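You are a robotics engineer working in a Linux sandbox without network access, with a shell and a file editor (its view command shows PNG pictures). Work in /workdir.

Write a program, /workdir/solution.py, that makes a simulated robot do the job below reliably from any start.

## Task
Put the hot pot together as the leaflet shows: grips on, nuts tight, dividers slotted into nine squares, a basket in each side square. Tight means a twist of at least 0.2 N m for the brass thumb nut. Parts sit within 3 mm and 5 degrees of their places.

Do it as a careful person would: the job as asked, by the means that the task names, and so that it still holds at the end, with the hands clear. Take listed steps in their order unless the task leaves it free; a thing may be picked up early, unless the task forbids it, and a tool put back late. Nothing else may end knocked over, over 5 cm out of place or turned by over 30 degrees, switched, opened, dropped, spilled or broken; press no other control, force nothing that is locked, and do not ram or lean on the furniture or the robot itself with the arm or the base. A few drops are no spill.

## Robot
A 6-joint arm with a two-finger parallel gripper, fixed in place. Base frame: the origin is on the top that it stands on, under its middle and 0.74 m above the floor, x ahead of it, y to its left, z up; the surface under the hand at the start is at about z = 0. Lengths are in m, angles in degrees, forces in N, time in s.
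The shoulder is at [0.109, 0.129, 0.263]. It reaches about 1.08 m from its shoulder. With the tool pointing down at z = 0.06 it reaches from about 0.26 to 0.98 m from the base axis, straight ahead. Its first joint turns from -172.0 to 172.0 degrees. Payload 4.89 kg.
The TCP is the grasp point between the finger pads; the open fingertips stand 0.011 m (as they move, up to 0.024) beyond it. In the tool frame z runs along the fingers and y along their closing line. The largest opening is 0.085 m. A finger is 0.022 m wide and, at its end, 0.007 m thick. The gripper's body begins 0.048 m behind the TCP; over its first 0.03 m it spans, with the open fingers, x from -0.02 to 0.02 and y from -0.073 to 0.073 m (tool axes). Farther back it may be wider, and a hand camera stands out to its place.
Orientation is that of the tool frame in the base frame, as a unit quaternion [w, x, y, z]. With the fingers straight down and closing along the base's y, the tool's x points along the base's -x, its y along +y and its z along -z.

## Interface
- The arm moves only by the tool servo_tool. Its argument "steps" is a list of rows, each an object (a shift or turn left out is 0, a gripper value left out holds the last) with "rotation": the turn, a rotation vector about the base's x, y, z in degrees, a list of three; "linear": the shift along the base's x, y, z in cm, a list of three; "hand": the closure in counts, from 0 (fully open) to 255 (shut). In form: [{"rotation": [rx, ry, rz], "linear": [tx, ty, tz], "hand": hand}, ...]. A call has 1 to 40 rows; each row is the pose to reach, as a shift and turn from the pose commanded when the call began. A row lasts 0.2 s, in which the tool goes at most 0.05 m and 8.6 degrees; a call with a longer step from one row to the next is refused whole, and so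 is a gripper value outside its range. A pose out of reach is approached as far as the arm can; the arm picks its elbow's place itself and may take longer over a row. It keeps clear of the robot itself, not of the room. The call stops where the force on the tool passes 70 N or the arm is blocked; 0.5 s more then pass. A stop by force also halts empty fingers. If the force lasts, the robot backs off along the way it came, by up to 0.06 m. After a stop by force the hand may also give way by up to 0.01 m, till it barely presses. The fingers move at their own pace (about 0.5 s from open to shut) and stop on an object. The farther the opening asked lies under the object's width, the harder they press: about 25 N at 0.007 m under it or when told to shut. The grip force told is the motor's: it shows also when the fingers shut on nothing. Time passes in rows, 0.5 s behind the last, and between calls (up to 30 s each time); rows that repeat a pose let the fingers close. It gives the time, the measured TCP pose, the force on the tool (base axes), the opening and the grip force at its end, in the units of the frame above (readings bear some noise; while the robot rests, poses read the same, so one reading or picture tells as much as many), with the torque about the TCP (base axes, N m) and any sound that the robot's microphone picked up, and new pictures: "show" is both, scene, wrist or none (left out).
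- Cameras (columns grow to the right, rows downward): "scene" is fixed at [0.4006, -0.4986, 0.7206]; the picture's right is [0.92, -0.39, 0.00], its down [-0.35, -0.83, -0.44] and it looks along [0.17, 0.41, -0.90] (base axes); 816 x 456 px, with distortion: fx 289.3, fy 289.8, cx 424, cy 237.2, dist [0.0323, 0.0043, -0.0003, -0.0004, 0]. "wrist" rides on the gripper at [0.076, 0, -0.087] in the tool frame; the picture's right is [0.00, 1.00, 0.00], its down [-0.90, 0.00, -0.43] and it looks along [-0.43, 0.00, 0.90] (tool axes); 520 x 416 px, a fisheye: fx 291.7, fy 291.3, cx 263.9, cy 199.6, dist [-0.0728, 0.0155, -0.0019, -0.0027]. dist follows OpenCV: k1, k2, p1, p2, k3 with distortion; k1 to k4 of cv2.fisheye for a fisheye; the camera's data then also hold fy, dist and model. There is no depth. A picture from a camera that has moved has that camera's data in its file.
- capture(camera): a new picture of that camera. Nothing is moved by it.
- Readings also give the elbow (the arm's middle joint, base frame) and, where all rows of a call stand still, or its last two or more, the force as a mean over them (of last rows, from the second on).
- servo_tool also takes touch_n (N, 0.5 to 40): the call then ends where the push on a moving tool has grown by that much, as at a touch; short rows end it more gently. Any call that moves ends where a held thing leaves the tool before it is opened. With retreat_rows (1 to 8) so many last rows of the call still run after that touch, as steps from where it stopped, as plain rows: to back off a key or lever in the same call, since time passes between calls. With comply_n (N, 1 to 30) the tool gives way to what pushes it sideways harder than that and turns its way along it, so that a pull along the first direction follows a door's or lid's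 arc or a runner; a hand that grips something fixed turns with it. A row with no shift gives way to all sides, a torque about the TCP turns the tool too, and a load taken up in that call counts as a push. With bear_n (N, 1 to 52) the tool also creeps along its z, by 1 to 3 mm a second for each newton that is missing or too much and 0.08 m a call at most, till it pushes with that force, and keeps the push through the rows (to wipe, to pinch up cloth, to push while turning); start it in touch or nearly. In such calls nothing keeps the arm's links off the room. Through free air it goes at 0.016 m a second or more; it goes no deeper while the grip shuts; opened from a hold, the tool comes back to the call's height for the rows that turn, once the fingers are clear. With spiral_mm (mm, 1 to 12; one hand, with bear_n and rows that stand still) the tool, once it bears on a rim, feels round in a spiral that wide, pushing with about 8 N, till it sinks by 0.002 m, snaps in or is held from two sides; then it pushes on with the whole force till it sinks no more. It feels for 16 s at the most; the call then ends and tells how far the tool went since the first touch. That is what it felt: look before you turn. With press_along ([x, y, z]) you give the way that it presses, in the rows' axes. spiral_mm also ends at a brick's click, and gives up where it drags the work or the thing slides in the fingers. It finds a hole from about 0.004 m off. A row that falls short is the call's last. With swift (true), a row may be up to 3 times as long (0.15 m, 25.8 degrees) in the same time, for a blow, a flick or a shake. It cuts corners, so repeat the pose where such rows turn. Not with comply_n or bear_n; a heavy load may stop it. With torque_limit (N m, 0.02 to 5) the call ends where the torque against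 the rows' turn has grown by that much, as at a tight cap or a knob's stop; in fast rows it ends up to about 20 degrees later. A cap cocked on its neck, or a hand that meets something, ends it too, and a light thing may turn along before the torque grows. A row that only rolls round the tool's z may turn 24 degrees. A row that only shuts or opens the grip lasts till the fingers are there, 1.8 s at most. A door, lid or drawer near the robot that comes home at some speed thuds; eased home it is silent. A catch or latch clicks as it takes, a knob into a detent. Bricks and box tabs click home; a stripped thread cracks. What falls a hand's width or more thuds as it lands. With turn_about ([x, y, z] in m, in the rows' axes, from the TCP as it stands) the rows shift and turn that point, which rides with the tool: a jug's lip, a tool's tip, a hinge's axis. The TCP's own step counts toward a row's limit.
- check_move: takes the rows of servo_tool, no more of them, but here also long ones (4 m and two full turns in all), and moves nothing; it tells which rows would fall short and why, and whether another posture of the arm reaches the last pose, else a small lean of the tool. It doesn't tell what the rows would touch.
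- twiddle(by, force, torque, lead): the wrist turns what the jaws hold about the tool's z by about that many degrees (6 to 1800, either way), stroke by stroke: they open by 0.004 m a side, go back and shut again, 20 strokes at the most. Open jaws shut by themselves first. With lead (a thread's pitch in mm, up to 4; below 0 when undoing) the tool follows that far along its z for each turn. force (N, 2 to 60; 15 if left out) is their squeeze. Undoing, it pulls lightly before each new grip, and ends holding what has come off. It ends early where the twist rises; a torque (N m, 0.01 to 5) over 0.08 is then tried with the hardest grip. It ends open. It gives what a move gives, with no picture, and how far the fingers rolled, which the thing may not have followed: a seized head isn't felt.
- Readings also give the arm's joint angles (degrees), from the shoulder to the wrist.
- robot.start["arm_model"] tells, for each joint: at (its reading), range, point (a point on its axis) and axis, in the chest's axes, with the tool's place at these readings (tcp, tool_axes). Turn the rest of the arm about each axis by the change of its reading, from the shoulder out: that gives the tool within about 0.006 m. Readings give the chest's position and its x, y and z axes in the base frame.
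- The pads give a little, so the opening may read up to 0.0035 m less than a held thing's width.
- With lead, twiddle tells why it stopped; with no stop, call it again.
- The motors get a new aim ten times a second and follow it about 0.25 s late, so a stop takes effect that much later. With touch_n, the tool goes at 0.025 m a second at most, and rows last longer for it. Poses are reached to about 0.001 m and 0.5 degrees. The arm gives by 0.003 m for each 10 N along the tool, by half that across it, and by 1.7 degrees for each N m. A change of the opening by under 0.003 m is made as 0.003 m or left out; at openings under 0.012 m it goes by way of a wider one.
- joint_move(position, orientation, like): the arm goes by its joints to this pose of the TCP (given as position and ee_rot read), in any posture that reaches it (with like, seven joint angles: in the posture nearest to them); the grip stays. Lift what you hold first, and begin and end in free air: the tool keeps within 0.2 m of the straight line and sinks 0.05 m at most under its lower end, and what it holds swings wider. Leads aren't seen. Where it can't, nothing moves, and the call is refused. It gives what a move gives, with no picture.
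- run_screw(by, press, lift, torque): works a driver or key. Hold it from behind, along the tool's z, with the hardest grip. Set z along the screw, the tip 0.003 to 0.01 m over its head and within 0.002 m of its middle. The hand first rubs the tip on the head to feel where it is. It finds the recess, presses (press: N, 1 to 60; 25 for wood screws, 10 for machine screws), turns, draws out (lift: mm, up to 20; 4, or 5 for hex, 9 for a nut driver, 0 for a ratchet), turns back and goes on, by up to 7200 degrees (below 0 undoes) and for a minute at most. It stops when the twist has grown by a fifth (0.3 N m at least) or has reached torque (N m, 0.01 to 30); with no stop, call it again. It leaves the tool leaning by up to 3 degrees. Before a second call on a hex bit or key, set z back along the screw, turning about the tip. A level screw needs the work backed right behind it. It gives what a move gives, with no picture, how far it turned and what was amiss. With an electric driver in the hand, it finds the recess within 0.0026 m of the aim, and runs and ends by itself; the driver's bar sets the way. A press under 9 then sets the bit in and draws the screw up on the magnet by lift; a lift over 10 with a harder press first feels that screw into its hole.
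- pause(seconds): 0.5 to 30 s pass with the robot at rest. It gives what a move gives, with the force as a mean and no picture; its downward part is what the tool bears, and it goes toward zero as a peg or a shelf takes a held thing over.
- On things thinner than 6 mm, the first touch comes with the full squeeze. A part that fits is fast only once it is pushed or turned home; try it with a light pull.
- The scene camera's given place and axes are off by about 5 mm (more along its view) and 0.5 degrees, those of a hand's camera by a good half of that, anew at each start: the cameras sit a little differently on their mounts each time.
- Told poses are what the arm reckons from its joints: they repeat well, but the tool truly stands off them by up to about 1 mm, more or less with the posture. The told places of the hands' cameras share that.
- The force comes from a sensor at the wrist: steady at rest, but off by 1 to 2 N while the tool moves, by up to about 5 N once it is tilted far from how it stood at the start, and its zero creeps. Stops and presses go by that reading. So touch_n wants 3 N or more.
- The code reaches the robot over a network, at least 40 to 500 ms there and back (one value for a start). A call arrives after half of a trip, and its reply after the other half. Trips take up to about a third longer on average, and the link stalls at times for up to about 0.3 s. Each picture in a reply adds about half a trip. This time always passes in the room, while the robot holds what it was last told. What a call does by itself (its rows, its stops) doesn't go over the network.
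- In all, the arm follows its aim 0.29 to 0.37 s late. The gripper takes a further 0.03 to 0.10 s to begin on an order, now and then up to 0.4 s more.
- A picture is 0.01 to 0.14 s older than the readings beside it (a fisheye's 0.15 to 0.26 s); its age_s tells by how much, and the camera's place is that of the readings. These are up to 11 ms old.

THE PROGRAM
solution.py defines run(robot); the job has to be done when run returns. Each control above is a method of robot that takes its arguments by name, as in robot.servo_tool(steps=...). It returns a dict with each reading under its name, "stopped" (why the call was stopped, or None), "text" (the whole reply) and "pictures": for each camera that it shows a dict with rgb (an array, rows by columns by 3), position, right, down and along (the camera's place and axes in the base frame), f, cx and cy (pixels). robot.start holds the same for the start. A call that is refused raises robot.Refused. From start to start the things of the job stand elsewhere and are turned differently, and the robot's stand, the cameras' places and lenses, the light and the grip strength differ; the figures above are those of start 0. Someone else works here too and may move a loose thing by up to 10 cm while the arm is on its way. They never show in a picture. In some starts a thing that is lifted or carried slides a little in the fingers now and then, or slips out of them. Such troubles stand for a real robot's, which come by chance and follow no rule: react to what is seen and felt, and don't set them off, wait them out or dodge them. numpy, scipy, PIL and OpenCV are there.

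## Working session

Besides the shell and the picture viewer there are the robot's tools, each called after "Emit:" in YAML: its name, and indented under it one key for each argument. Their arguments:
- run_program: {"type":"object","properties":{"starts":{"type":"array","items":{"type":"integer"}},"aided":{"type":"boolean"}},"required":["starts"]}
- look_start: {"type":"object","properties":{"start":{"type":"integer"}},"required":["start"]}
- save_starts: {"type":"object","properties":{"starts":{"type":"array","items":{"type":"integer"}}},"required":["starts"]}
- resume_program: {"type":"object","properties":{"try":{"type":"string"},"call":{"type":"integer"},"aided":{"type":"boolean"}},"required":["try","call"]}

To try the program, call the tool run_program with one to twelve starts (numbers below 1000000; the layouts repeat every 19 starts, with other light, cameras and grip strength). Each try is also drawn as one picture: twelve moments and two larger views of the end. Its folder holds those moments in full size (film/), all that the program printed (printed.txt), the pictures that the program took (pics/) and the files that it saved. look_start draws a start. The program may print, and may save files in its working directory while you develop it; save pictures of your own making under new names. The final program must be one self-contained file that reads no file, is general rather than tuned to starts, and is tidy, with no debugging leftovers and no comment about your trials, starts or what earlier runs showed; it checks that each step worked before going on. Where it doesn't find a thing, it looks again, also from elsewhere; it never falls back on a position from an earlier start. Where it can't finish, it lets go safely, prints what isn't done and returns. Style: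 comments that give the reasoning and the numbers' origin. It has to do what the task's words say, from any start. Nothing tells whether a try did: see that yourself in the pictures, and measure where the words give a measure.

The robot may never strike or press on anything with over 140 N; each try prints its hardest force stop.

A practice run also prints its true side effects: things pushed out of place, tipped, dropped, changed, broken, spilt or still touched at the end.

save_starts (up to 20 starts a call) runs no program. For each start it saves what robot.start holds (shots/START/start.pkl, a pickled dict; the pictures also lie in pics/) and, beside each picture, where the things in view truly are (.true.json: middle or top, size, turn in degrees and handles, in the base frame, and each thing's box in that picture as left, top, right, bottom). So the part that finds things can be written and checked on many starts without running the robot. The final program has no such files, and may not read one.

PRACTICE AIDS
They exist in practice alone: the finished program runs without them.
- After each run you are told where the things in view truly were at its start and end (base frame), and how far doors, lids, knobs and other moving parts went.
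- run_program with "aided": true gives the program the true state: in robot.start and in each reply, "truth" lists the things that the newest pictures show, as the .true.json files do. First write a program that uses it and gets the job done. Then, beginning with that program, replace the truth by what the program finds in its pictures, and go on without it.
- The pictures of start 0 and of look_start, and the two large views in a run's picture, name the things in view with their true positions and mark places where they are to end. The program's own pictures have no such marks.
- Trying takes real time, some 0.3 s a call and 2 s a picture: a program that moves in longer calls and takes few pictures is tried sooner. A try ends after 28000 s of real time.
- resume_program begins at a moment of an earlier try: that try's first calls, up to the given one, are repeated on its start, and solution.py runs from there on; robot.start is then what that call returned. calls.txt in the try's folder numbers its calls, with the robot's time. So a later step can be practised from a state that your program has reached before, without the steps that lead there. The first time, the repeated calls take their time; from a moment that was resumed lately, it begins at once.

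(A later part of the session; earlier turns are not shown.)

```bash
cd /workdir; cat dev/src/85_recover.py
```

```text
# ---------------------------------------------------------------------------------- recovering

MOST_LEAN = 63.0                               # of the tool, beyond which the wrist comes too low
DRAG_OPENING = 0.03                            # two fingertips this far apart keep a thing from turning
X, Y = np.eye(3)[:2]
ROUND = heading(np.arange(0.0, 180.0, 15.0))

# Where a part that lies any way up can be pinched: (point, closing line, width, cost). Holds far
# from the middle cost more, since the part may pivot in them.
HOLDS = {"grip": [([x, 0.0, MIDDLES["grip"]], axis, width, 80.0 * abs(x)) for x in (0.0, 0.028, -0.028)
                  for axis, width in ((Y, 2 * GRIP_HALF[1]), (UP, GRIP_HEIGHT))]
         + [(MIDDLES["grip"] * UP, X, 2 * GRIP_HALF[0], 4.0)],
         "nut": [(MIDDLES["nut"] * UP, axis, 2 * NUT_RADIUS, 0.0) for axis in ROUND]
         + [(NUT_HEIGHT / 2 * UP, UP, NUT_HEIGHT, 3.0)],
         "basket": [(MIDDLES["basket"] * UP, axis, 2 * KNOB_RADIUS, 0.0) for axis in ROUND]
         + [(BASKET_RIM / 2 * UP, axis, 2 * BASKET_RADIUS, 6.0) for axis in ROUND],
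         "divider": [([x, 0.0, z], axis, width, 50.0 * abs(x)) for x in (0.0, 0.05, -0.05, 0.07, -0.07, 0.09, -0.09)
                     for z, axis, width in ((DIVIDER_HEIGHT - 0.006, Y, 0.002), (0.006, Y, 0.002),
                                            (DIVIDER_HEIGHT / 2, UP, DIVIDER_HEIGHT))]}

Pinch = collections.namedtuple("Pinch", "cost pose width opening held")


def turned(axis, angle):
    return Rotation.from_rotvec(np.radians(angle) * np.asarray(axis)).as_matrix()


def lean_of(axes):
    return np.degrees(np.arccos(np.clip(-axes[..., 2, 2], -1.0, 1.0)))


def pinches(part):
    """Ways to pinch a part from above or at a slant, deep between the pads or at their very tips.
    The pads may take a divider's faces askew, as it turns into line with them when lifted."""
    found = []
    for point, axis, width, cost in HOLDS[part.kind]:
        across = Y if abs(axis[0]) > 0.99 else unit(np.cross(axis, np.cross(X, axis)))
        skews = (0, 15, -15, 30, -30) if width < 0.003 else (0,)
        sides = (0.0,) if part.kind == "divider" else (0.0, 0.007, -0.007)
        for sign, turn, skew in itertools.product((1, -1), range(0, 360, 15), skews):
            opening = min(0.085, width + (0.010 if width == DIVIDER_HEIGHT else 0.015) + 0.0002 * abs(skew))
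            own = turned(axis, turn) @ np.column_stack([across, sign * axis, np.cross(across, sign * axis)])
            axes = part.axes @ turned(X, skew) @ own
            if lean_of(axes) > MOST_LEAN:
                continue
            for side, past in itertools.product(sides, (0.008, 0.005, 0.002)):
                on_pad = np.array([side, 0.0, finger_reach(width) - past])
                effort = cost + (lean_of(axes) / 35) ** 2 + abs(skew) / 15 + 150 * abs(side) + 400 * (0.008 - past)
                found.append(Pinch(effort, pose_of(part.point(point) - axes @ on_pad, axes), width, opening,
                                   Thing(part.kind, on_pad - point @ own, own.T)))
    return found


def edge_pinches(divider):
    """A divider that lies flat stands only 2 mm proud. The pads' square ends ride up on so low an
    edge, but their corners bite; and as it may pivot on those, they have to take it at its middle.
    These poses have the corners level with its face."""
    found = []
    for x, turn, pitch in itertools.product((0.0, 0.008, -0.008), (0.0, 180.0), (-12, 12, -20, -30)):
        pose = make_pose(divider.point([x, 0.0, MIDDLES["divider"]]) + 0.001 * UP, bearing(divider.axes[:, 0]) + turn, pitch)
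        pose = shifted(pose, -tool_axes(pose) @ [math.copysign(0.011, pitch), 0.0, finger_reach(DIVIDER_HEIGHT)])
        found.append(Pinch(50.0 * abs(x) + abs(pitch + 12) / 100, pose, DIVIDER_HEIGHT, DIVIDER_HEIGHT + 0.008,
                           in_tool(divider, raised(pose, -0.002))))
    return found


def backed(poses, by):
    """Poses drawn back along their own fingers."""
    return shifted(poses, -by * tool_axes(poses)[..., 2])


def gap_to(points, balls):
    return (np.linalg.norm(points[:, None] - balls[:, :3], axis=-1) - balls[:, 3]).min()


class Rescuer(Fitter):
    """Finds a part that has fallen or lies awkwardly, and stands it up on a free spot. Each time
    that it has let go of the part it looks at it anew, so it does not matter how the part settles."""
    misses = 0                     # tries at the part since the hand last had hold of it

    def look_around(self, target, away, tilts, yaw):
        """Pictures of a point from four sides, each at the first tilt that has it in plain sight.
        For sides that the arm can't get to, those between them stand in, and last the view from above."""
        views, blocks = [], self.details()
        for side, choice in [*itertools.product(yaw + np.array([0, 90, 180, 270, 315, 225, 135, 45]), [tilts]), (yaw, [0])]:
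            eyes = [target + away * turned(heading(side + 90.0), -tilt) @ UP for tilt in choice]
            clear = [tilt for tilt, eye in zip(choice, eyes) if in_sight(target[None], eye, blocks)]
            with contextlib.suppress(NoWay):
                views.append(self.look_at(target, away, side + TURNS[:3 if any(choice) else None], clear or [min(choice)]))
            if len(views) == 4:
                break
        return views

    def seen_near(self, views, kind, spot, reach):
        """Parts of a kind near a spot that are not where one is known to be, the plainest first."""
        if len(views) < 2:
            return []
        if kind == "divider":
            shunned = STAND + [b for thing in self.room for b in blocks_of(thing)]
            fits = [fit_plate(views, spot, reach, self.racked + self.fitted(kind), self.details(), shunned)]
        else:
            known = [part for part in self.parts if part.kind == kind] + self.fitted(kind)
            views = [view.without([part.point(BODIES[kind]) for part in known]) for view in views]
            fits = [fit_body(views, kind, point, self.details())
                    for point in crossings(views, kind, spot, reach, self.details())[:3]]
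        note('near', [(part, share) for part, share in fits])  #DBG
        return [part for part, share in sorted(fits, key=lambda pair: -pair[1]) if share > 0.4]

    def measure_stray(self, views=()):
        """Looks at the stray from close by and at a slant; tells whether it is there."""
        kind, middle = self.stray.kind, self.stray.middle
        yaw = bearing(self.stray.axes[:, 0])
        yaw += 90.0 * round(wrap(self.arm.pose[3] - yaw) / 90.0)
        close = self.look_around(middle, 0.2 if kind in ("grip", "nut") else 0.26, (40, 25, 10, 55), yaw)
        found = self.seen_near(close if len(close) > 2 else [*close, *views], kind, middle, 0.07)
        self.stray = found[0] if found else None
        return bool(found)

    def locate(self, kind, spot):
        """Looks for a stray part where it was last seen, then round a spot, then all over the table."""
        if self.stray and self.measure_stray():
            return
        for centre in [spot, *self.table_pieces()]:
            inward = min(1.0, 0.85 / apart(centre, SHOULDER))
            target = (SHOULDER + inward * (centre - SHOULDER)) * [1, 1, 0] + 0.08 * UP
            views = self.look_around(target, 0.29, (25, 10), self.arm.pose[3])
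            for self.stray in self.seen_near(views, kind, target, 0.3):
                if self.measure_stray(views):
                    break
            if views:
                self.update_parts(views, target, 0.2)
            if self.stray:
                return
        raise Trouble(f"the {kind} is nowhere to be seen")

    def table_round(self, centre, half, radius):
        """A coarse plan of the table, and for each cell the table's share within `radius` of it."""
        plan = Plan(self.overview, centre, half + radius, 0.0, 0.02)
        return plan, plan.mean_over(plan.share("table"), ring(0.0, radius), radius, 0.0)

    def free_spots(self, room):
        """Places well on the table that have this much room round them. The arm gets round a spot
        most easily at about 0.6 m from its first joint, and not too far right, where the pole is."""
        plan, table = self.table_round(self.pot.place, 0.4, room + 0.05)
        gaps, out = distance(plan.points, self.blocks(but=[self.stray]) + STAND), plan.points - SHOULDER
        awkward = (np.maximum(0.0, np.abs(np.linalg.norm(out[..., :2], axis=-1) - 0.6) - 0.1)
                   + 0.2 * ramp(bearing(out), -55.0, -100.0) + 0.1 * np.linalg.norm(plan.points - self.arm.point, axis=-1))
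        worth = 1.0 + np.minimum(gaps, room + 0.06) - awkward
        return [place for _, place, _ in plan.peaks(lambda _: worth, [0.0], 0.0, 0.07, (table > 0.75) & (gaps > room))[:10]]

    def can_pinch(self, poses, opening, width, blocks):
        """For poses at which the jaws shut or open, the least gap on the hand's way there."""
        gaps = np.minimum(*[clearance(poses, hand_balls(jaws), blocks) for jaws in (opening, width)])
        for way in (backed(poses, 0.015), *(raised(backed(poses, 0.03), lift) for lift in (0.0, 0.025, 0.05, 0.1))):
            free = gaps > 0
            if free.any():
                gaps[free] = np.minimum(gaps[free], clearance(way[free], hand_balls(opening), blocks))
        return gaps

    def lies_flat(self, part):
        floor = POT_FLOOR if apart(part.middle, self.pot.place) < RIM_RADIUS else 0.0
        return part.kind == "divider" and part.skin[:, 2].max() < floor + 0.005

    def laid_flat(self, divider):
        floor = POT_FLOOR if apart(divider.middle, self.pot.place) < RIM_RADIUS else 0.0
        x, y = heading(bearing(divider.axes[:, 0])), np.sign(divider.axes[2, 1]) * UP
        return centred("divider", np.array([*divider.middle[:2], floor + 0.001]), np.column_stack([x, y, np.cross(x, y)]))

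    def free_pinches(self, part):
        """The pinches with which the hand gets to a part, the best first."""
        floor = block(part.place, 0.0, 0.0, 0.0, -0.001, 5.0)
        blocks = [b for b in self.details() if distance(part.middle, [b]) < 0.35]
        options = edge_pinches(part) if self.lies_flat(part) else pinches(part)
        jaws, found = operator.attrgetter("width", "opening"), []
        for (width, opening), group in itertools.groupby(sorted(options, key=jaws), jaws):
            body = hand_balls(width)[hand_balls(width)[:, 2] < -0.03]
            group = [pinch for pinch in group if gap_to(pinch.held.skin, body) > 0.002]
            poses = np.array([pinch.pose for pinch in group]).reshape(-1, 6)
            gaps = self.can_pinch(poses, opening, width, blocks)
            over_floor = clearance(poses, hand_balls(width), [floor])
            found += [pinch._replace(cost=pinch.cost + 500.0 * max(0.0, 0.006 - gap))
                      for pinch, gap, over in zip(group, gaps, over_floor) if gap > 0.0005 and over > 0]
        return sorted(found, key=lambda pinch: pinch.cost)

    def table_pose(self, held, width, up, slack, spots):
        """The best pose for letting go of a part on the table, with `up` (in the tool's axes)
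        within `slack` of upright; or None."""
        lean = math.degrees(math.acos(np.clip(-up[2], -1.0, 1.0)))
        opening = min(0.085, width + 0.012)
        for eased in np.linspace(0.0, min(slack, lean), 4):
            if lean - eased > MOST_LEAN:
                continue
            upward = turned(unit(np.cross(UP, up) + 1e-9), eased) @ up
            balls, skin = hand_balls(opening), held.skin
            height = max(-(skin @ upward).min(), (balls[:, 3] - balls[:, :3] @ upward).max() - 0.002)
            if height + (skin @ upward).min() > 0.005:
                continue           # the hand would meet the table first, and the part would fall
            leans = np.degrees([math.asin(-upward[0]), math.atan2(-upward[1], -upward[2])])
            for spot in spots:
                poses = np.array([make_pose(height * UP, yaw, *leans) for yaw in np.arange(0.0, 360.0, 20.0)])
                poses[:, :2] = (spot - tool_axes(poses) @ skin.mean(0))[:, :2]
                gaps = np.minimum(self.can_pinch(poses, opening, width, self.blocks(but=[self.stray])),
                                  posture(poses)[0] / 2)
                if gaps.max() > 0.003:
                    return poses[np.argmax(np.minimum(gaps, 0.015) - 0.002 * self.turning(poses) - (gaps <= 0.003))]
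        return None

    def rim_places(self):
        """Where a divider can lie across the pot's rim, its top edge standing 17 mm out over it,
        so that the hand can take it by its faces and stand it up."""
        places = []
        for turn, side in itertools.product((90, -90, 100, -100, 80, -80), (1, -1)):
            out = heading(self.pot.yaw + turn)
            axes = np.column_stack([side * np.cross(UP, out), side * UP, out])
            divider = Thing("divider", self.pot.place + 0.075 * out + (RIM_TOP + 0.001) * UP, axes)
            if side < 0 and places and np.allclose(places[-1].place, divider.place):
                places.append(divider)
            elif side > 0 and any(pinch.held.axes[2, 2] < -0.7 for pinch in self.free_pinches(divider)):
                places.append(divider)
        return places

    def plan_move(self, part, skip):
        """A pinch and a pose at which to let go that bring a part nearer to standing upright: at
        once if that can be done; else by way of its side (a nut) or of the pot's rim (a divider);
        else just out into the open. The `skip` best pinches have failed before."""
        spots = self.free_spots(0.12 if part.kind == "divider" else 0.06)
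        options = self.free_pinches(part)

        def on_table(up, slack):
            return lambda pinch: self.table_pose(pinch.held, pinch.width, up(pinch.held.axes), slack, spots)

        def on_rim(pinch):
            poses = np.array([tool_pose(pinch.held, place) for place in rim]).reshape(-1, 6)
            poses = poses[lean_of(tool_axes(poses)) < MOST_LEAN]
            free = self.can_pinch(poses, pinch.opening, pinch.width, self.details()) > 0.0005
            return poses[free][0] if free.any() and pinch.width > 0.003 else None

        def nearer(axis):
            return -axis * np.sign(axis[2] + 1e-9)

        if part.kind == "divider":
            stages = [on_table(lambda axes: axes[:, 2], 0.0), on_rim, on_table(lambda axes: nearer(axes[:, 1]), 55.0)]
        elif part.kind == "grip":
            stages = [on_table(lambda axes: nearer(axes[:, 2]), 48.0)]
        else:
            stages = [on_table(lambda axes: axes[:, 2], 15.0),
                      on_table(lambda axes: unit(axes[2, 2] * axes[:, 2] - UP + 1e-9), 12.0)]
        for stage in stages:
            rim = self.rim_places() if stage is on_rim else []
            tried, plans = set(), []
            for pinch in options:
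                key = (pinch.width, *pinch.held.axes.round(2).ravel())
                goal = None if key in tried else stage(pinch)
                tried.add(key)
                if goal is not None:
                    plans.append((pinch.cost + (lean_of(tool_axes(goal)) / 35) ** 2, pinch, goal))
                if len(plans) > 5 + skip:
                    break
            if plans:
                note('stage', stages.index(stage), len(options), len(plans))  #DBG
                return sorted(plans, key=lambda plan: plan[0])[skip % len(plans)][1:]
        raise Trouble(f"the hand cannot get at the {part.kind} where it lies")

    def reach_in(self, pose):
        """Goes to just behind a pose among the pot's or the rack's pieces, coming from above."""
        near = backed(pose, 0.03)
        self.travel([raised(near, lift) for lift in (0.05, 0.075, 0.1, 0.13)])
        if self.arm.feel(near, 6.0, pace=0.005):
            raise Trouble("the hand met something on its way down")
        self.arm.settle_on(near)

    def lift_out(self):
        """Lifts what is held, first 2 cm the way in which it comes free most easily."""
        start, blocks = self.arm.pose, self.details() + TABLE
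        skin = self.load(self.held).skin

        def ease(step):
            way = np.array([step / 3, step, step + 0.02 * UP, step + 0.04 * UP, step + 0.07 * UP])
            hand = clearance(shifted(start, way), hand_balls(self.width), blocks)
            load = distance(skin + way[:, None], blocks).min(1)
            return np.minimum(hand, 0.003).sum() + np.minimum(load, 0.003).sum() + 0.1 * step[2]

        step = max([0.02 * UP, *rings((0.012, 0.016), (0.018, 0.008))[::2]], key=ease)
        note('lift', step * 1e3)  #DBG
        if self.arm.feel(shifted(start, step), 15.0) or self.arm.feel(shifted(start, step + 0.07 * UP), 15.0, pace=0.005):
            self.arm.feel(start, 8.0)
            kind, self.held = self.held.kind, None
            raise Trouble(f"the {kind} is caught on something")

    def pinch(self, pinch, flat):
        self.arm.jaws(pinch.opening)
        self.reach_in(pinch.pose)
        self.arm.feel(pinch.pose, 6.0)
        if np.linalg.norm(self.arm.point - pinch.pose[:3]) > 0.004:
            raise Trouble("the fingers met something short of the part")
        if flat:
            self.arm.feel(raised(pinch.pose, -0.008), 3.0, pace=0.001)     # down to what it lies on
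        note('pinch', pinch.pose, pinch.width, pinch.held.place * 1e3)  #DBG
        if not self.arm.shut_on(pinch.width, over=0.008):
            raise Trouble(f"the jaws shut to {self.arm.opening * 1000:.1f} mm, which is no {pinch.held.kind}")
        self.width, self.held = pinch.width, pinch.held
        self.lift_out()
        self.stray = self.lost = None

    def room_round(self, divider):
        """The gap that the hand would keep on pinching the edges of a divider laid flat here."""
        options = edge_pinches(self.laid_flat(divider))
        poses = np.array([pinch.pose for pinch in options if pinch.cost < 0.3])
        return self.can_pinch(poses, options[0].opening, options[0].width, self.details()).max()

    def drags(self, divider):
        """Where to set the fingertips on a divider that lies on its face, and the steps in which to
        slide it into the open: first along itself, if need be, and then straight; the shortest first.
        It may graze things on the way."""
        blocks = [b for b in self.details() if distance(divider.middle, [b]) < 0.45]
        yaw, over = bearing(divider.axes[:, 0]), (finger_reach(DRAG_OPENING) + 0.005) * UP
        taps = np.array([make_pose(divider.point([x, 0.0, MIDDLES["divider"]]) + over, yaw + turn)
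                         for x in (0.0, 0.025, -0.025, 0.05, -0.05, 0.07, -0.07) for turn in (90, -90, 0, 180)])
        taps = taps[self.can_pinch(taps, DRAG_OPENING, DRAG_OPENING, blocks) > 0.002]
        plan, table = self.table_round(divider.middle, 0.18, 0.06)
        least = min(0.0, distance(divider.skin, blocks).min()) - 0.002
        for way in sorted((plan.points[table > 0.4] - divider.middle) * [1, 1, 0], key=np.linalg.norm):
            there = Thing("divider", divider.place + way, divider.axes)
            if distance(self.laid_flat(there).skin, blocks).min() < 0.005 or self.room_round(there) < 0.02:
                continue
            for corner in (way / 2, *(along * heading(yaw) for along in (0.03, -0.03, 0.07, -0.07, 0.12, -0.12))):
                steps = np.vstack([np.linspace(0.0, corner, 18), np.linspace(corner, way, 18)])
                if distance(divider.skin + steps[:, None], blocks).min() > least:
                    yield from ((tap, steps) for tap in taps
                                if self.can_pinch(shifted(tap, steps), DRAG_OPENING, DRAG_OPENING, blocks).min() > 0.002)

    def drag(self, tap, steps):
        """Slides the stray divider under the pads, which hold better on it than it does on the table."""
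        self.arm.jaws(DRAG_OPENING)
        self.reach_in(tap)
        self.arm.feel(raised(tap, -0.01), 4.0)
        self.stray.place += steps[-1]
        self.arm.servo(self.arm.rows_to(shifted(self.arm.pose, steps)), bear_n=10.0)
        note('dragged', steps[17] * 1e3, steps[-1] * 1e3, self.arm.pose, self.arm.reading['ft_force'])  #DBG
        self.back_off()

    def set_down(self, goal):
        """Feels the held part down till it stands, and loosens the jaws."""
        self.travel([raised(goal, lift) for lift in (0.05, 0.075, 0.1)])
        self.arm.settle_on(raised(goal, 0.02))
        self.press_down(goal[2], 4.0)
        note('set down', self.arm.pose, (self.arm.point[2] - goal[2]) * 1e3)  #DBG
        self.stray, self.held = self.load(self.held), None
        self.lost = self.stray.middle
        self.arm.straight(raised(self.arm.pose, 0.001))
        self.arm.jaws(min(0.085, self.width + 0.012))

    def back_off(self):
        """Loosens the jaws and, from among the things, draws the hand back along its fingers and up."""
        self.held = None
        if self.arm.opening < 0.08:
            self.arm.jaws(max(0.014, self.arm.opening + 0.005))
        if self.arm.point[2] < OVER_PARTS:
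            self.arm.feel(backed(self.arm.pose, 0.03), 15.0, pace=0.005)
            self.arm.straight(from_polar(above(to_polar(self.arm.pose), self.arm.point[2] + 0.08)[None])[0])

    def take_anew(self):
        """Shifts the loose jaws along a divider that stands on the table, to hold it as usual; its
        end then shows right under the camera."""
        divider = upright("divider", self.stray.middle * [1, 1, 0], self.stray.yaw)
        turn = 0 if abs(wrap(self.arm.pose[3] - divider.yaw)) < 90 else 180
        grasp = Grasp(divider, turn, -25, 0.002, 0.014, 0.0)
        self.arm.straight(grasp.pose)
        self.close_on(grasp)
        self.stray = self.lost = None
        shift, plain = divider_shift(self.arm.look(), self.load(self.held), (near_end(divider, self.arm.axes),))
        note('anew', shift * 1e3, plain)  #DBG
        if plain > 0.3:
            self.held = self.held.moved(np.array([shift, 0, 0, 0, 0, 0]))
        self.arm.straight(raised(self.arm.pose, 0.11))

    def put_aside(self):
        """Stands the held part on a free spot, from where it can be taken anew."""
        kind = self.held.kind
        goal = self.table_pose(self.held, self.width, self.held.axes[:, 2], 0.0 if kind == "divider" else 15.0,
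                               self.free_spots(0.12 if kind == "divider" else 0.06))
        if goal is None:
            raise Trouble(f"there is no free spot for the {kind}")
        self.set_down(goal)

    def seat_under(self, part, seats):
        """The one of these seats on which a part sits properly, if any."""
        for seat in seats:
            off = min(np.linalg.norm(part.place - place.place) + 0.0005 * part.tilt
                      + (0.0 if part.kind in ROUND_KINDS else 0.001 * abs(wrap(part.yaw - place.yaw)))
                      for place in seat.on(self.pot))
            if off < 0.01 and self.sits(seat, lambda: self.look_at(part.middle, 0.2)):
                return seat
        return None

    def stands_ready(self, part, seats):
        """Whether a part stands so that it can be fetched as usual; if so, it is listed for that."""
        if part.kind == "divider":
            along, across, _ = np.abs((part.middle - self.rack.place) @ self.rack.axes)
            high = abs(part.middle[2] + DIVIDER_HEIGHT / 2 - RACK_TOP)
            return part.tilt < 7 and high < 0.003 and along < 0.03 and across < 0.07
        standing = upright(part.kind, part.place * [1, 1, 0], part.yaw)
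        if part.tilt < 10 and abs(part.place[2]) < 0.003 and self.best_grasp(
                [standing], seats[0].on(self.pot), lambda _: self.blocks(but=[self.stray])):
            self.parts.append(standing)
            return True
        return False

    def recover(self, seats):
        """Finds the lost part and, unless it is fine where it lies, moves it once. Returns the seat
        that it turns out to sit on, if any. A divider that is stood up stays in the hand."""
        kind = seats[0].kind
        self.arm.jaws(0.085)
        self.look_into_pot(self.arm.pose[3])
        self.locate(kind, self.lost)
        part, self.lost = self.stray, self.stray.middle
        if (kind == "grip" and part.tilt > 90) or (kind == "divider" and not seats[0].slots_up):
            part = part.flipped()
        note('located', part, part.tilt)  #DBG
        seat = self.seat_under(part, seats)
        if seat:
            return seat
        if self.stands_ready(part, seats):
            self.stray = self.lost = None
            return None
        flat, skip = self.lies_flat(part), self.misses
        self.misses += 1           # till a pinch holds
        if flat:
            part = self.laid_flat(part)
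        # What a divider lies against may have been moved by its fall, so the hand wants room to spare.
        if kind == "divider" and (self.room_round(part) < 0.012 if flat else part.middle[2] < 0.016 and skip % 2 == 0):
            for tap, steps in self.drags(part):
                return self.drag(tap, steps)
        pinch, goal = self.plan_move(part, skip)
        self.pinch(pinch, flat)
        self.misses = 0
        self.set_down(goal)
        self.move_on()
        return None

    def move_on(self):
        """After setting a part down: a divider that stands would fall, so the hand stays on it."""
        if self.stray.kind == "divider" and self.stray.tilt < 5:
            self.take_anew()
        else:
            self.back_off()
```

```bash
cd /workdir; cat dev/src/00_head.py dev/src/05_parts.py dev/src/10_camera.py dev/src/20_world.py
```

```text
"""Puts the nine-square hot pot together in the leaflet's order.

Lengths are in metres, angles in degrees, all in the base frame unless said otherwise.
A tool pose is [x, y, z, yaw, pitch, roll]: the hand camera looks towards the heading `yaw` and
the jaws close across it; `pitch` leans the fingers from straight down towards that heading, and
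`roll` leans them to its right.
"""
import collections
import contextlib
import copy
import functools
import itertools
import math
import operator

import cv2
import numpy as np
from scipy import ndimage
from scipy.optimize import least_squares, minimize
from scipy.spatial.transform import Rotation

UP = np.array([0.0, 0.0, 1.0])


class Trouble(Exception):
    """A step did not go as it should; the message says what was seen or felt."""


class NoWay(Trouble):
    """A move was not begun, since the arm would not get there freely."""


class Stuck(NoWay):
    """A move ended short of its goal."""


class Astray(Trouble):
    """A part is not where or how it should be, but somewhere near `spot`."""

    def __init__(self, message, spot):
        super().__init__(message)
        self.spot = spot


class Dropped(Astray):
    """What the hand held has left it."""


def unit(v):
    return v / np.linalg.norm(v, axis=-1, keepdims=True)


def wrap(angle, period=360.0):
    return (angle + period / 2) % period - period / 2


def apart(a, b):
    return math.hypot(a[0] - b[0], a[1] - b[1])


def heading(yaw):
    a = np.radians(yaw)
    return np.stack([np.cos(a), np.sin(a), np.zeros_like(a)], -1)


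def bearing(v):
    return np.degrees(np.arctan2(v[..., 1], v[..., 0]))


def level_axes(yaw):
    return np.stack([heading(yaw), heading(yaw + 90.0), UP], -1)


def tool_axes(pose):
    """The tool's x, y and z as columns, for one pose or for many."""
    ahead, left = heading(pose[..., 3]), heading(pose[..., 3] + 90.0)
    pitch, roll = np.radians(pose[..., 4:5]), np.radians(pose[..., 5:6])
    down = ahead * np.sin(pitch) - UP * np.cos(pitch)
    return np.stack([-ahead * np.cos(pitch) - UP * np.sin(pitch), left * np.cos(roll) + down * np.sin(roll),
                     down * np.cos(roll) - left * np.sin(roll)], -1)


def make_pose(point, yaw, pitch=0.0, roll=0.0):
    return np.array([*point, yaw, pitch, roll], float)


def pose_of(point, axes):
    x, y, z = axes.T
    return make_pose(point, bearing(-x), *np.degrees([math.asin(-x[2]), math.atan2(-y[2], -z[2])]))


def shifted(pose, by):
    """A pose shifted by one vector, or by each of many."""
    return pose + np.concatenate([by, np.zeros_like(by)], -1)


def raised(pose, by):
    return shifted(pose, by * UP)


# ---------------------------------------------------------------------------------- the parts
# Sizes as measured in the hand camera's pictures. A thing's origin is the middle of its foot and
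# its x runs along its length; the pot's x runs through both lugs.

RIM_RADIUS, RIM_TOP, POT_FLOOR = 0.1158, 0.0717, 0.004
LUG_END, LUG_HALF_WIDTH, LUG_TOP = 0.160, 0.033, 0.058
STUD_X, STUD_TOP = 0.146, 0.084
GRIP_HALF, GRIP_HEIGHT, HOLE_PITCH = (0.040, 0.014), 0.014, 0.025
NUT_RADIUS, NUT_COLLAR, NUT_HEIGHT = 0.0125, 0.004, 0.014
NUT_TOP = LUG_TOP + GRIP_HEIGHT + NUT_HEIGHT   # once it is tight
DIVIDER_HALF, DIVIDER_HEIGHT, SLOT_X = 0.103, 0.058, 0.036
RACK_TOP, RACK_POSTS = 0.068, 0.028            # the tops of its dividers and of its posts
RACK_SLOTS = (-0.06, -0.02, 0.02, 0.06)
BASKET_RADIUS, BASKET_RIM = 0.027, 0.0514
KNOB_RADIUS, KNOB_FOOT, KNOB_TOP = 0.0076, 0.079, 0.111
SQUARE_X = 0.0737                              # midway between a divider and the pot's wall
LEAFLET_HALF, LEAFLET_TOP, LEAFLET_DEPTH = 0.21, 0.265, 0.195
LOOSE_KINDS, ROUND_KINDS = ("grip", "nut", "basket"), ("nut", "basket")


class Thing:
    def __init__(self, kind, place, axes):
        self.kind, self.place, self.axes = kind, np.array(place, float), axes

    @property
    def yaw(self):
        return bearing(self.axes[:, 1]) - 90.0

    @property
    def tilt(self):
        return math.degrees(math.acos(np.clip(self.axes[2, 2], -1.0, 1.0)))

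    @property
    def middle(self):
        return self.point([0.0, 0.0, MIDDLES[self.kind]])

    @property
    def skin(self):
        return self.point(SKINS[self.kind])

    def point(self, local):
        return self.place + np.asarray(local, float) @ self.axes.T

    def moved(self, change):
        """A copy shifted and turned (radians) along its own axes."""
        return Thing(self.kind, self.point(change[:3]),
                     self.axes @ Rotation.from_rotvec(change[3:6]).as_matrix())

    def nudged(self, change):
        """A copy shifted along its own axes and turned (radians) about its middle."""
        moved = self.moved(change)
        return centred(self.kind, self.middle + moved.place - self.place, moved.axes)

    def flipped(self):
        return self.nudged(np.array([0.0, 0.0, 0.0, math.pi, 0.0, 0.0]))


def upright(kind, place, yaw):
    return Thing(kind, place, level_axes(yaw))


def box(half_x, half_y, low, high):
    return np.array(list(itertools.product((-half_x, half_x), (-half_y, half_y), (low, high))))


def sheet(half_x, half_y, height):
    """Points about a centimetre apart on the two long sides of a box."""
    along, up = np.linspace(-half_x, half_x, round(200 * half_x) + 1), np.linspace(0, height, round(100 * height) + 1)
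    return np.array(list(itertools.product(along, {-half_y, half_y}, up)))


def rings(*levels):
    """Points round a turned body, given as (radius, height) pairs."""
    return np.vstack([radius * heading(np.arange(0.0, 360.0, 15.0)) + height * UP for radius, height in levels])


# The coloured body of each small part, as points of its convex hull.
BODIES = {"grip": box(*GRIP_HALF, 0.0, GRIP_HEIGHT),
          "nut": rings((0.007, 0.0), (NUT_RADIUS, NUT_COLLAR), (NUT_RADIUS, NUT_HEIGHT)),
          "basket": rings((0.005, KNOB_FOOT), (KNOB_RADIUS, KNOB_FOOT + 0.003),
                          (KNOB_RADIUS, KNOB_TOP - 0.006), (0.005, KNOB_TOP))}
CUP = rings((BASKET_RADIUS, 0.0), (BASKET_RADIUS, BASKET_RIM))

# Points all over each part, and the height of the middle about which it is turned over.
SKINS = {"grip": sheet(*GRIP_HALF, GRIP_HEIGHT), "nut": BODIES["nut"],
         "basket": np.vstack([BODIES["basket"], CUP, rings((BASKET_RADIUS, BASKET_RIM / 2))]),
         "divider": sheet(DIVIDER_HALF, 0.0, DIVIDER_HEIGHT)}
MIDDLES = {"grip": GRIP_HEIGHT / 2, "nut": (NUT_COLLAR + NUT_HEIGHT) / 2, "basket": (KNOB_FOOT + KNOB_TOP) / 2,
           "divider": DIVIDER_HEIGHT / 2}


def centred(kind, middle, axes):
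    return Thing(kind, middle - MIDDLES[kind] * axes[:, 2], axes)


# ---------------------------------------------------------------------------------- pictures

TABLE_RGB = np.array([128.0, 150.0, 128.0])    # balancing the table to this makes the steel grey
WIDEST = 1.3                                   # radians off the axis, beyond any picture's corner


class View:
    """One picture with its camera model, its colours balanced on the green table."""

    def __init__(self, picture, opening=0.085, mount=np.zeros(6)):
        self.told_place = np.array(picture["position"], float)
        axes = np.array([picture["right"], picture["down"], picture["along"]], float).T
        self.told_axes = Rotation.from_matrix(axes).as_matrix()
        self.focal = np.array([picture["f"], picture.get("fy", picture["f"])])
        self.middle = np.array([picture["cx"], picture["cy"]])
        self.lens = np.array(picture.get("dist", np.zeros(4)), float)
        self.fisheye = picture.get("model") == "fisheye"
        self.set_mount(mount)

        rgb = picture["rgb"].astype(np.float32)
        self.burnt = rgb.max(-1) > 250
        glare = ramp(rgb.min(-1, keepdims=True), 190.0, 225.0)
        r, g, b = np.moveaxis(rgb, -1, 0)
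        table = (g - (r + b) / 2 > 0.09 * g) & (g > 1.03 * r) & (g > 50)
        if table.sum() > 500:
            rgb *= (TABLE_RGB / np.median(rgb[table], axis=0)).astype(np.float32)
        self.rgb = rgb + glare * (rgb.mean(-1, keepdims=True) - rgb)       # glare is white in any light
        self.free = self.unhidden(opening) if self.fisheye else np.ones_like(table)

    def set_mount(self, mount):
        """`mount`: the camera's shift and turn (radians) off its told place, in its own axes."""
        self.place = self.told_place + self.told_axes @ mount[:3]
        self.axes = self.told_axes @ Rotation.from_rotvec(mount[3:]).as_matrix()

    def unhidden(self, opening):
        """Pixels inside the fisheye's circle that the fingers leave free (their outline as it
        shows in the hand camera's pictures, a few pixels wider)."""
        row, col = np.indices(self.rgb.shape[:2])
        side = np.abs(col - self.middle[0])
        beside = side - (44 + 1300 * opening)
        between = (side < 1060 * opening - 8) & (row < 358)
        outside = (beside > 0) & (row < 282 + 0.4 * beside)
        ahead = row < 226 + 210 * opening
        return (np.hypot(side, row - self.middle[1]) < 286) & (ahead | between | outside)

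    def without(self, bodies):
        """A copy that is blind where these convex bodies (each a set of points) show."""
        hidden = np.zeros(self.free.shape, np.uint8)
        for body in bodies:
            cv2.fillConvexPoly(hidden, cv2.convexHull(self.project(body).round().astype(np.int32)), 1)
        view = copy.copy(self)
        view.free = self.free & (cv2.dilate(hidden, np.ones((7, 7), np.uint8)) == 0)
        return view

    def radius_at(self, angle):
        t = angle if self.fisheye else np.tan(angle)
        terms = self.lens if self.fisheye else self.lens[:2]
        return t * np.polyval([*terms[::-1], 1.0], t * t)

    def project(self, points):
        q = (points - self.place) @ self.axes
        across = np.hypot(q[..., 0], q[..., 1]) + 1e-12
        radius = self.radius_at(np.minimum(np.arctan2(across, q[..., 2]), WIDEST))
        return q[..., :2] * (radius / across)[..., None] * self.focal + self.middle

    def rays(self, pixels):
        flat = (pixels - self.middle) / self.focal + 1e-12
        angles = np.linspace(0.0, WIDEST, 200)
        angle = np.interp(np.linalg.norm(flat, axis=-1, keepdims=True), self.radius_at(angles), angles)
        return np.concatenate([unit(flat) * np.sin(angle), np.cos(angle)], -1) @ self.axes.T

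    def read(self, image, points):
        """Values of `image` where a grid of points shows; NaN where the camera sees nothing."""
        return self.at(image, self.project(points))

    def at(self, image, pixels):
        image = np.where(self.free, image, np.nan).astype(np.float32)
        return cv2.remap(image, pixels.astype(np.float32), None, cv2.INTER_LINEAR,
                         borderValue=math.nan)

    def looks(self):
        """How much each pixel looks like each material, from 0 to 1. The limits lie between the
        materials' hues, which hold in shade. As (warm, yellow): table (-0.14, 0.14), steel (0, 0),
        grip (0.31, 0.23), rack (0.18, 0.27), brass (0.18, 0.58), a basket's knob (0.63, 0.18)."""
        r, g, b = np.moveaxis(cv2.GaussianBlur(self.rgb, (3, 3), 0.6) + 4.0, -1, 0)
        warm, yellow = (r - g) / np.maximum(r, g), (g - b) / np.maximum(g, b)
        grey = ramp(warm, -0.09, -0.04) * ramp(warm, 0.16, 0.10) * ramp(np.abs(yellow), 0.17, 0.11)
        return {"table": ramp(warm, -0.04, -0.09) * ramp(yellow, 0.02, 0.07),
                "steel": grey * ramp(g, 35.0, 50.0),
                "paper": grey * ramp(g, 90.0, 130.0),
                "wood": ramp(warm, 0.14, 0.22) * ramp(np.abs(warm - yellow - 0.08), 0.19, 0.12),
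                "rack": ramp(warm, 0.03, 0.09) * ramp(np.abs(warm - yellow + 0.09), 0.19, 0.12) * ramp(yellow, 0.12, 0.18),
                "brass": ramp(yellow - warm, 0.20, 0.30) * ramp(warm, -0.06, 0.0),
                "red": ramp(warm - yellow, 0.20, 0.32) * ramp(warm, 0.25, 0.35)}


def ramp(value, zero_at, one_at):
    return np.clip((value - zero_at) / (one_at - zero_at), 0.0, 1.0)


# ---------------------------------------------------------------------------------- the room

# The arm's lengths, from the joint places in robot.start["arm_model"].
SHOULDER = np.array([0.06, 0.0, 0.263])        # on the first joint's axis
UPPER_ARM, FOREARM, WRIST_LINK, HAND_LENGTH = 0.425, 0.392, 0.100, 0.242
SIDE_OFFSET = 0.134                            # the hand stands this far left of the arm's plane
STRETCH = (0.160, 0.803)                       # shoulder to wrist, short of the elbow's limits
WRIST_TURN = 168.0                             # the last joint stops at 175


def finger_reach(opening):
    """How far the fingertips stand beyond the TCP: they swing on a 57 mm link, from 11 mm when
    open to 24 mm when shut."""
    return math.sqrt(0.05715 ** 2 - (opening / 2 - 0.0049) ** 2) - 0.033


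def hand_balls(opening):
    """Balls (x, y, z, radius in the tool's axes) that cover the fingers, the body and the camera."""
    tip, half = finger_reach(opening) + 0.001, opening / 2
    finger = [(0.007, half + 0.0035, tip - 0.004, 0.0045), (-0.007, half + 0.0035, tip - 0.004, 0.0045),
              (0.0, half + 0.005, tip - 0.022, 0.012), (0.0, half + 0.015, tip - 0.048, 0.019),
              (0.0, half / 2 + 0.038, tip - 0.072, 0.020), (0.0, 0.053, -0.070, 0.022)]
    body = [(0.0, 0.0, -0.072, 0.025), (0.0, 0.0, -0.115, 0.045), (0.0, 0.0, -0.170, 0.045),
            (0.082, 0.0, -0.090, 0.033), (0.055, 0.0, -0.115, 0.020), (-0.044, 0.0, -0.100, 0.036)]
    return np.array(finger + [(x, -y, z, r) for x, y, z, r in finger] + body)


def posture(poses):
    """For tool poses: how far each lies within reach (below 0: out of it), the first joint's
    angle, and balls that cover the arm's links with the elbow up."""
    axes = tool_axes(poses)
    hand, ahead = axes[..., 2], -axes[..., 0]
    wrist = poses[:, :3] - HAND_LENGTH * hand
    out = wrist - SHOULDER
    radius = np.maximum(np.hypot(out[:, 0], out[:, 1]), SIDE_OFFSET + 1e-6)
    swing = bearing(out) - np.degrees(np.arcsin(SIDE_OFFSET / radius))
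    forward, left = heading(swing), heading(swing + 90.0)
    link = unit(np.cross(hand, left))
    knuckle = wrist - WRIST_LINK * link
    u, v = ((knuckle - SHOULDER) * forward).sum(1), knuckle[:, 2] - SHOULDER[2]
    stretch = np.hypot(u, v)
    roll = np.degrees(np.arctan2((np.cross(link, ahead) * hand).sum(1), (link * ahead).sum(1)))
    spare = np.min([stretch - STRETCH[0], STRETCH[1] - stretch, u - 0.03,
                    (WRIST_TURN - np.abs(roll)) * 0.002], axis=0)

    cosine = (UPPER_ARM ** 2 + stretch ** 2 - FOREARM ** 2) / (2 * UPPER_ARM * stretch)
    rise = (np.arctan2(v, u) + np.arccos(np.clip(cosine, -1, 1)))[:, None]
    elbow = SHOULDER + UPPER_ARM * (np.cos(rise) * forward + np.sin(rise) * UP)
    forearm_end = knuckle - SIDE_OFFSET * left
    centres = [wrist, knuckle]
    centres += [elbow + t * (forearm_end - elbow) for t in np.linspace(0, 1, 7)]
    centres += [SHOULDER + t * (elbow - SHOULDER) + SIDE_OFFSET * left for t in np.linspace(0.2, 1, 5)]
    return spare, swing, np.stack(centres, 1)


# The radii of those balls: joint housings, and the thinner tubes between them.
LINK_RADII = np.array([0.055, 0.062, 0.062, *[0.048] * 5, *[0.062] * 6])


def block(centre, yaw, half_x, half_y, top, rounding=0.0, bottom=-1.0):
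    """An upright obstacle: a rectangle grown by `rounding`, from `bottom` up to `top`."""
    return [centre[0], centre[1], yaw, half_x, half_y, top, rounding, bottom]


STAND = [block((0.02, -0.04), 0.0, 0.135, 0.17, 0.10),     # the plate that the robot stands on
         block((-0.08, -0.165), 0.0, 0.0, 0.0, 1.2, 0.035)]    # and the pole on its corner
COLUMN = [block(SHOULDER, 0.0, 0.0, 0.0, 0.34, 0.085)]     # the robot's own foot


def blocks_of(thing):
    place, yaw = thing.place, thing.yaw
    if thing.kind == "leaflet":
        steps = [(0.165 * k / 10, LEAFLET_TOP * (k + 1) / 10) for k in range(10)]      # a tent, as a stair
        return [block(thing.point([(front + LEAFLET_DEPTH) / 2, 0, 0]), yaw, (LEAFLET_DEPTH - front) / 2,
                      LEAFLET_HALF + 0.01, top) for front, top in steps]
    if thing.kind == "wall":
        return [block(thing.point([1.0, 0, 0]), yaw, 1.01, 3.0, 3.0)]                  # with 1 cm to spare
    if thing.kind.startswith("pot"):
        return [block(place, yaw, 0.0, 0.0, RIM_TOP, RIM_RADIUS)] + [
            block(thing.point([x, 0, 0]), yaw, *GRIP_HALF[::-1], NUT_TOP) for x in (STUD_X, -STUD_X)]
    foot = place[2]
    shapes = {"rack": [(0.0, 0.0, RACK_TOP, 0.125)],
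              "divider": [(DIVIDER_HALF, 0.001, foot + DIVIDER_HEIGHT, 0.0)],
              "grip": [(*GRIP_HALF, foot + GRIP_HEIGHT, 0.0, foot)],
              "nut": [(0.0, 0.0, foot + NUT_HEIGHT, NUT_RADIUS, foot)],
              "basket": [(0.0, 0.0, foot + BASKET_RIM, BASKET_RADIUS), (0.0, 0.0, foot + KNOB_TOP, KNOB_RADIUS)]}
    return [block(place, yaw, *shape) for shape in shapes[thing.kind]]


def details_of(thing):
    """The bare pot and the bare rack piece by piece, for reaching into them."""
    def both(x, y, *shape):
        return [block(thing.point([side * x, y, 0.0]), thing.yaw, *shape) for side in (1, -1)]

    if thing.kind == "rack":
        posts = [b for y in RACK_SLOTS for b in both(0.06, y, 0.008, 0.009, RACK_POSTS)]
        return [block(thing.place, thing.yaw, 0.07, 0.08, RACK_TOP - DIVIDER_HEIGHT), *posts]
    wall = [block(thing.point((RIM_RADIUS - 0.0035) * heading(turn)), thing.yaw + turn, 0.0033, 0.01, RIM_TOP)
            for turn in np.arange(0.0, 360.0, 10.0)]
    guides = [b for y in (SLOT_X, -SLOT_X) for b in both(0.098, y, 0.007, 0.004, 0.06)]
    lugs = both(LUG_END - 0.023, 0.0, 0.023, LUG_HALF_WIDTH, LUG_TOP, 0.0, LUG_TOP - 0.004)
    studs = both(STUD_X, 0.0, 0.0, 0.0, STUD_TOP, 0.003, LUG_TOP)
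    return [block(thing.place, 0.0, 0.0, 0.0, POT_FLOOR, 0.11), *wall, *guides, *lugs, *studs]


def block_round(part):
    """One obstacle round a part that lies any way up."""
    axis = part.axes[:, 2 if part.kind == "basket" else 0]
    axes = level_axes(bearing(axis))
    low, high = (part.skin @ axes).min(0), (part.skin @ axes).max(0)
    return block(axes @ (low + high) / 2, bearing(axis), *(high - low)[:2] / 2, high[2])


def load_balls(held):
    """Balls that cover a held thing, whose place and axes are given in the tool's."""
    local = {"grip": [(x, 0.0, 0.014, 0.015) for x in (-0.028, 0.0, 0.028)],
             "nut": [(0.0, 0.0, 0.013, 0.014)],
             "basket": [(0.0, 0.0, 0.026, 0.032)],
             "divider": [(x, 0.0, z, 0.016) for x in np.linspace(-0.09, 0.09, 7) for z in (0.015, 0.043)]}[held.kind]
    return np.array([[*held.point(ball[:3]), ball[3]] for ball in local])


def distance(points, blocks):
    """From each point to the nearest block; below 0 inside one."""
    x, y, yaw, half_x, half_y, top, rounding, bottom = np.array(blocks).T
    dx, dy = points[..., :1] - x, points[..., 1:2] - y
    c, s = np.cos(np.radians(yaw)), np.sin(np.radians(yaw))
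    u, v = np.abs(dx * c + dy * s) - half_x, np.abs(dy * c - dx * s) - half_y
    flat = np.hypot(np.maximum(u, 0), np.maximum(v, 0)) + np.minimum(np.maximum(u, v), 0) - rounding
    over = np.maximum(points[..., 2:] - top, bottom - points[..., 2:])
    return (np.hypot(np.maximum(flat, 0), np.maximum(over, 0))
            + np.minimum(np.maximum(flat, over), 0)).min(-1)


def clearance(poses, balls, blocks, overreach=0.0):
    """For each pose, the least gap from the hand (with its load) and the arm to the obstacles,
    the shoulder's own housing among them; a pose out of reach gets -1."""
    spare, swing, links = posture(poses)
    centres = poses[:, None, :3] + np.einsum("nij,mj->nmi", tool_axes(poses), balls[:, :3])
    housing = np.linalg.norm(centres - SHOULDER - SIDE_OFFSET * heading(swing + 90.0)[:, None], axis=-1) - 0.10
    hand = np.minimum(distance(centres, blocks + STAND + COLUMN), housing) - balls[:, 3]
    arm = np.minimum(distance(links, blocks + STAND), links[..., 2]) - LINK_RADII
    # The fingertips are meant to come down to the table, the rest of the hand is not.
    table = np.where(balls[:, 2] < -0.015, centres[..., 2] - balls[:, 3], np.inf)
    return np.where(spare < -overreach, -1.0, np.min([hand.min(1), arm.min(1), table.min(1)], axis=0))
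```

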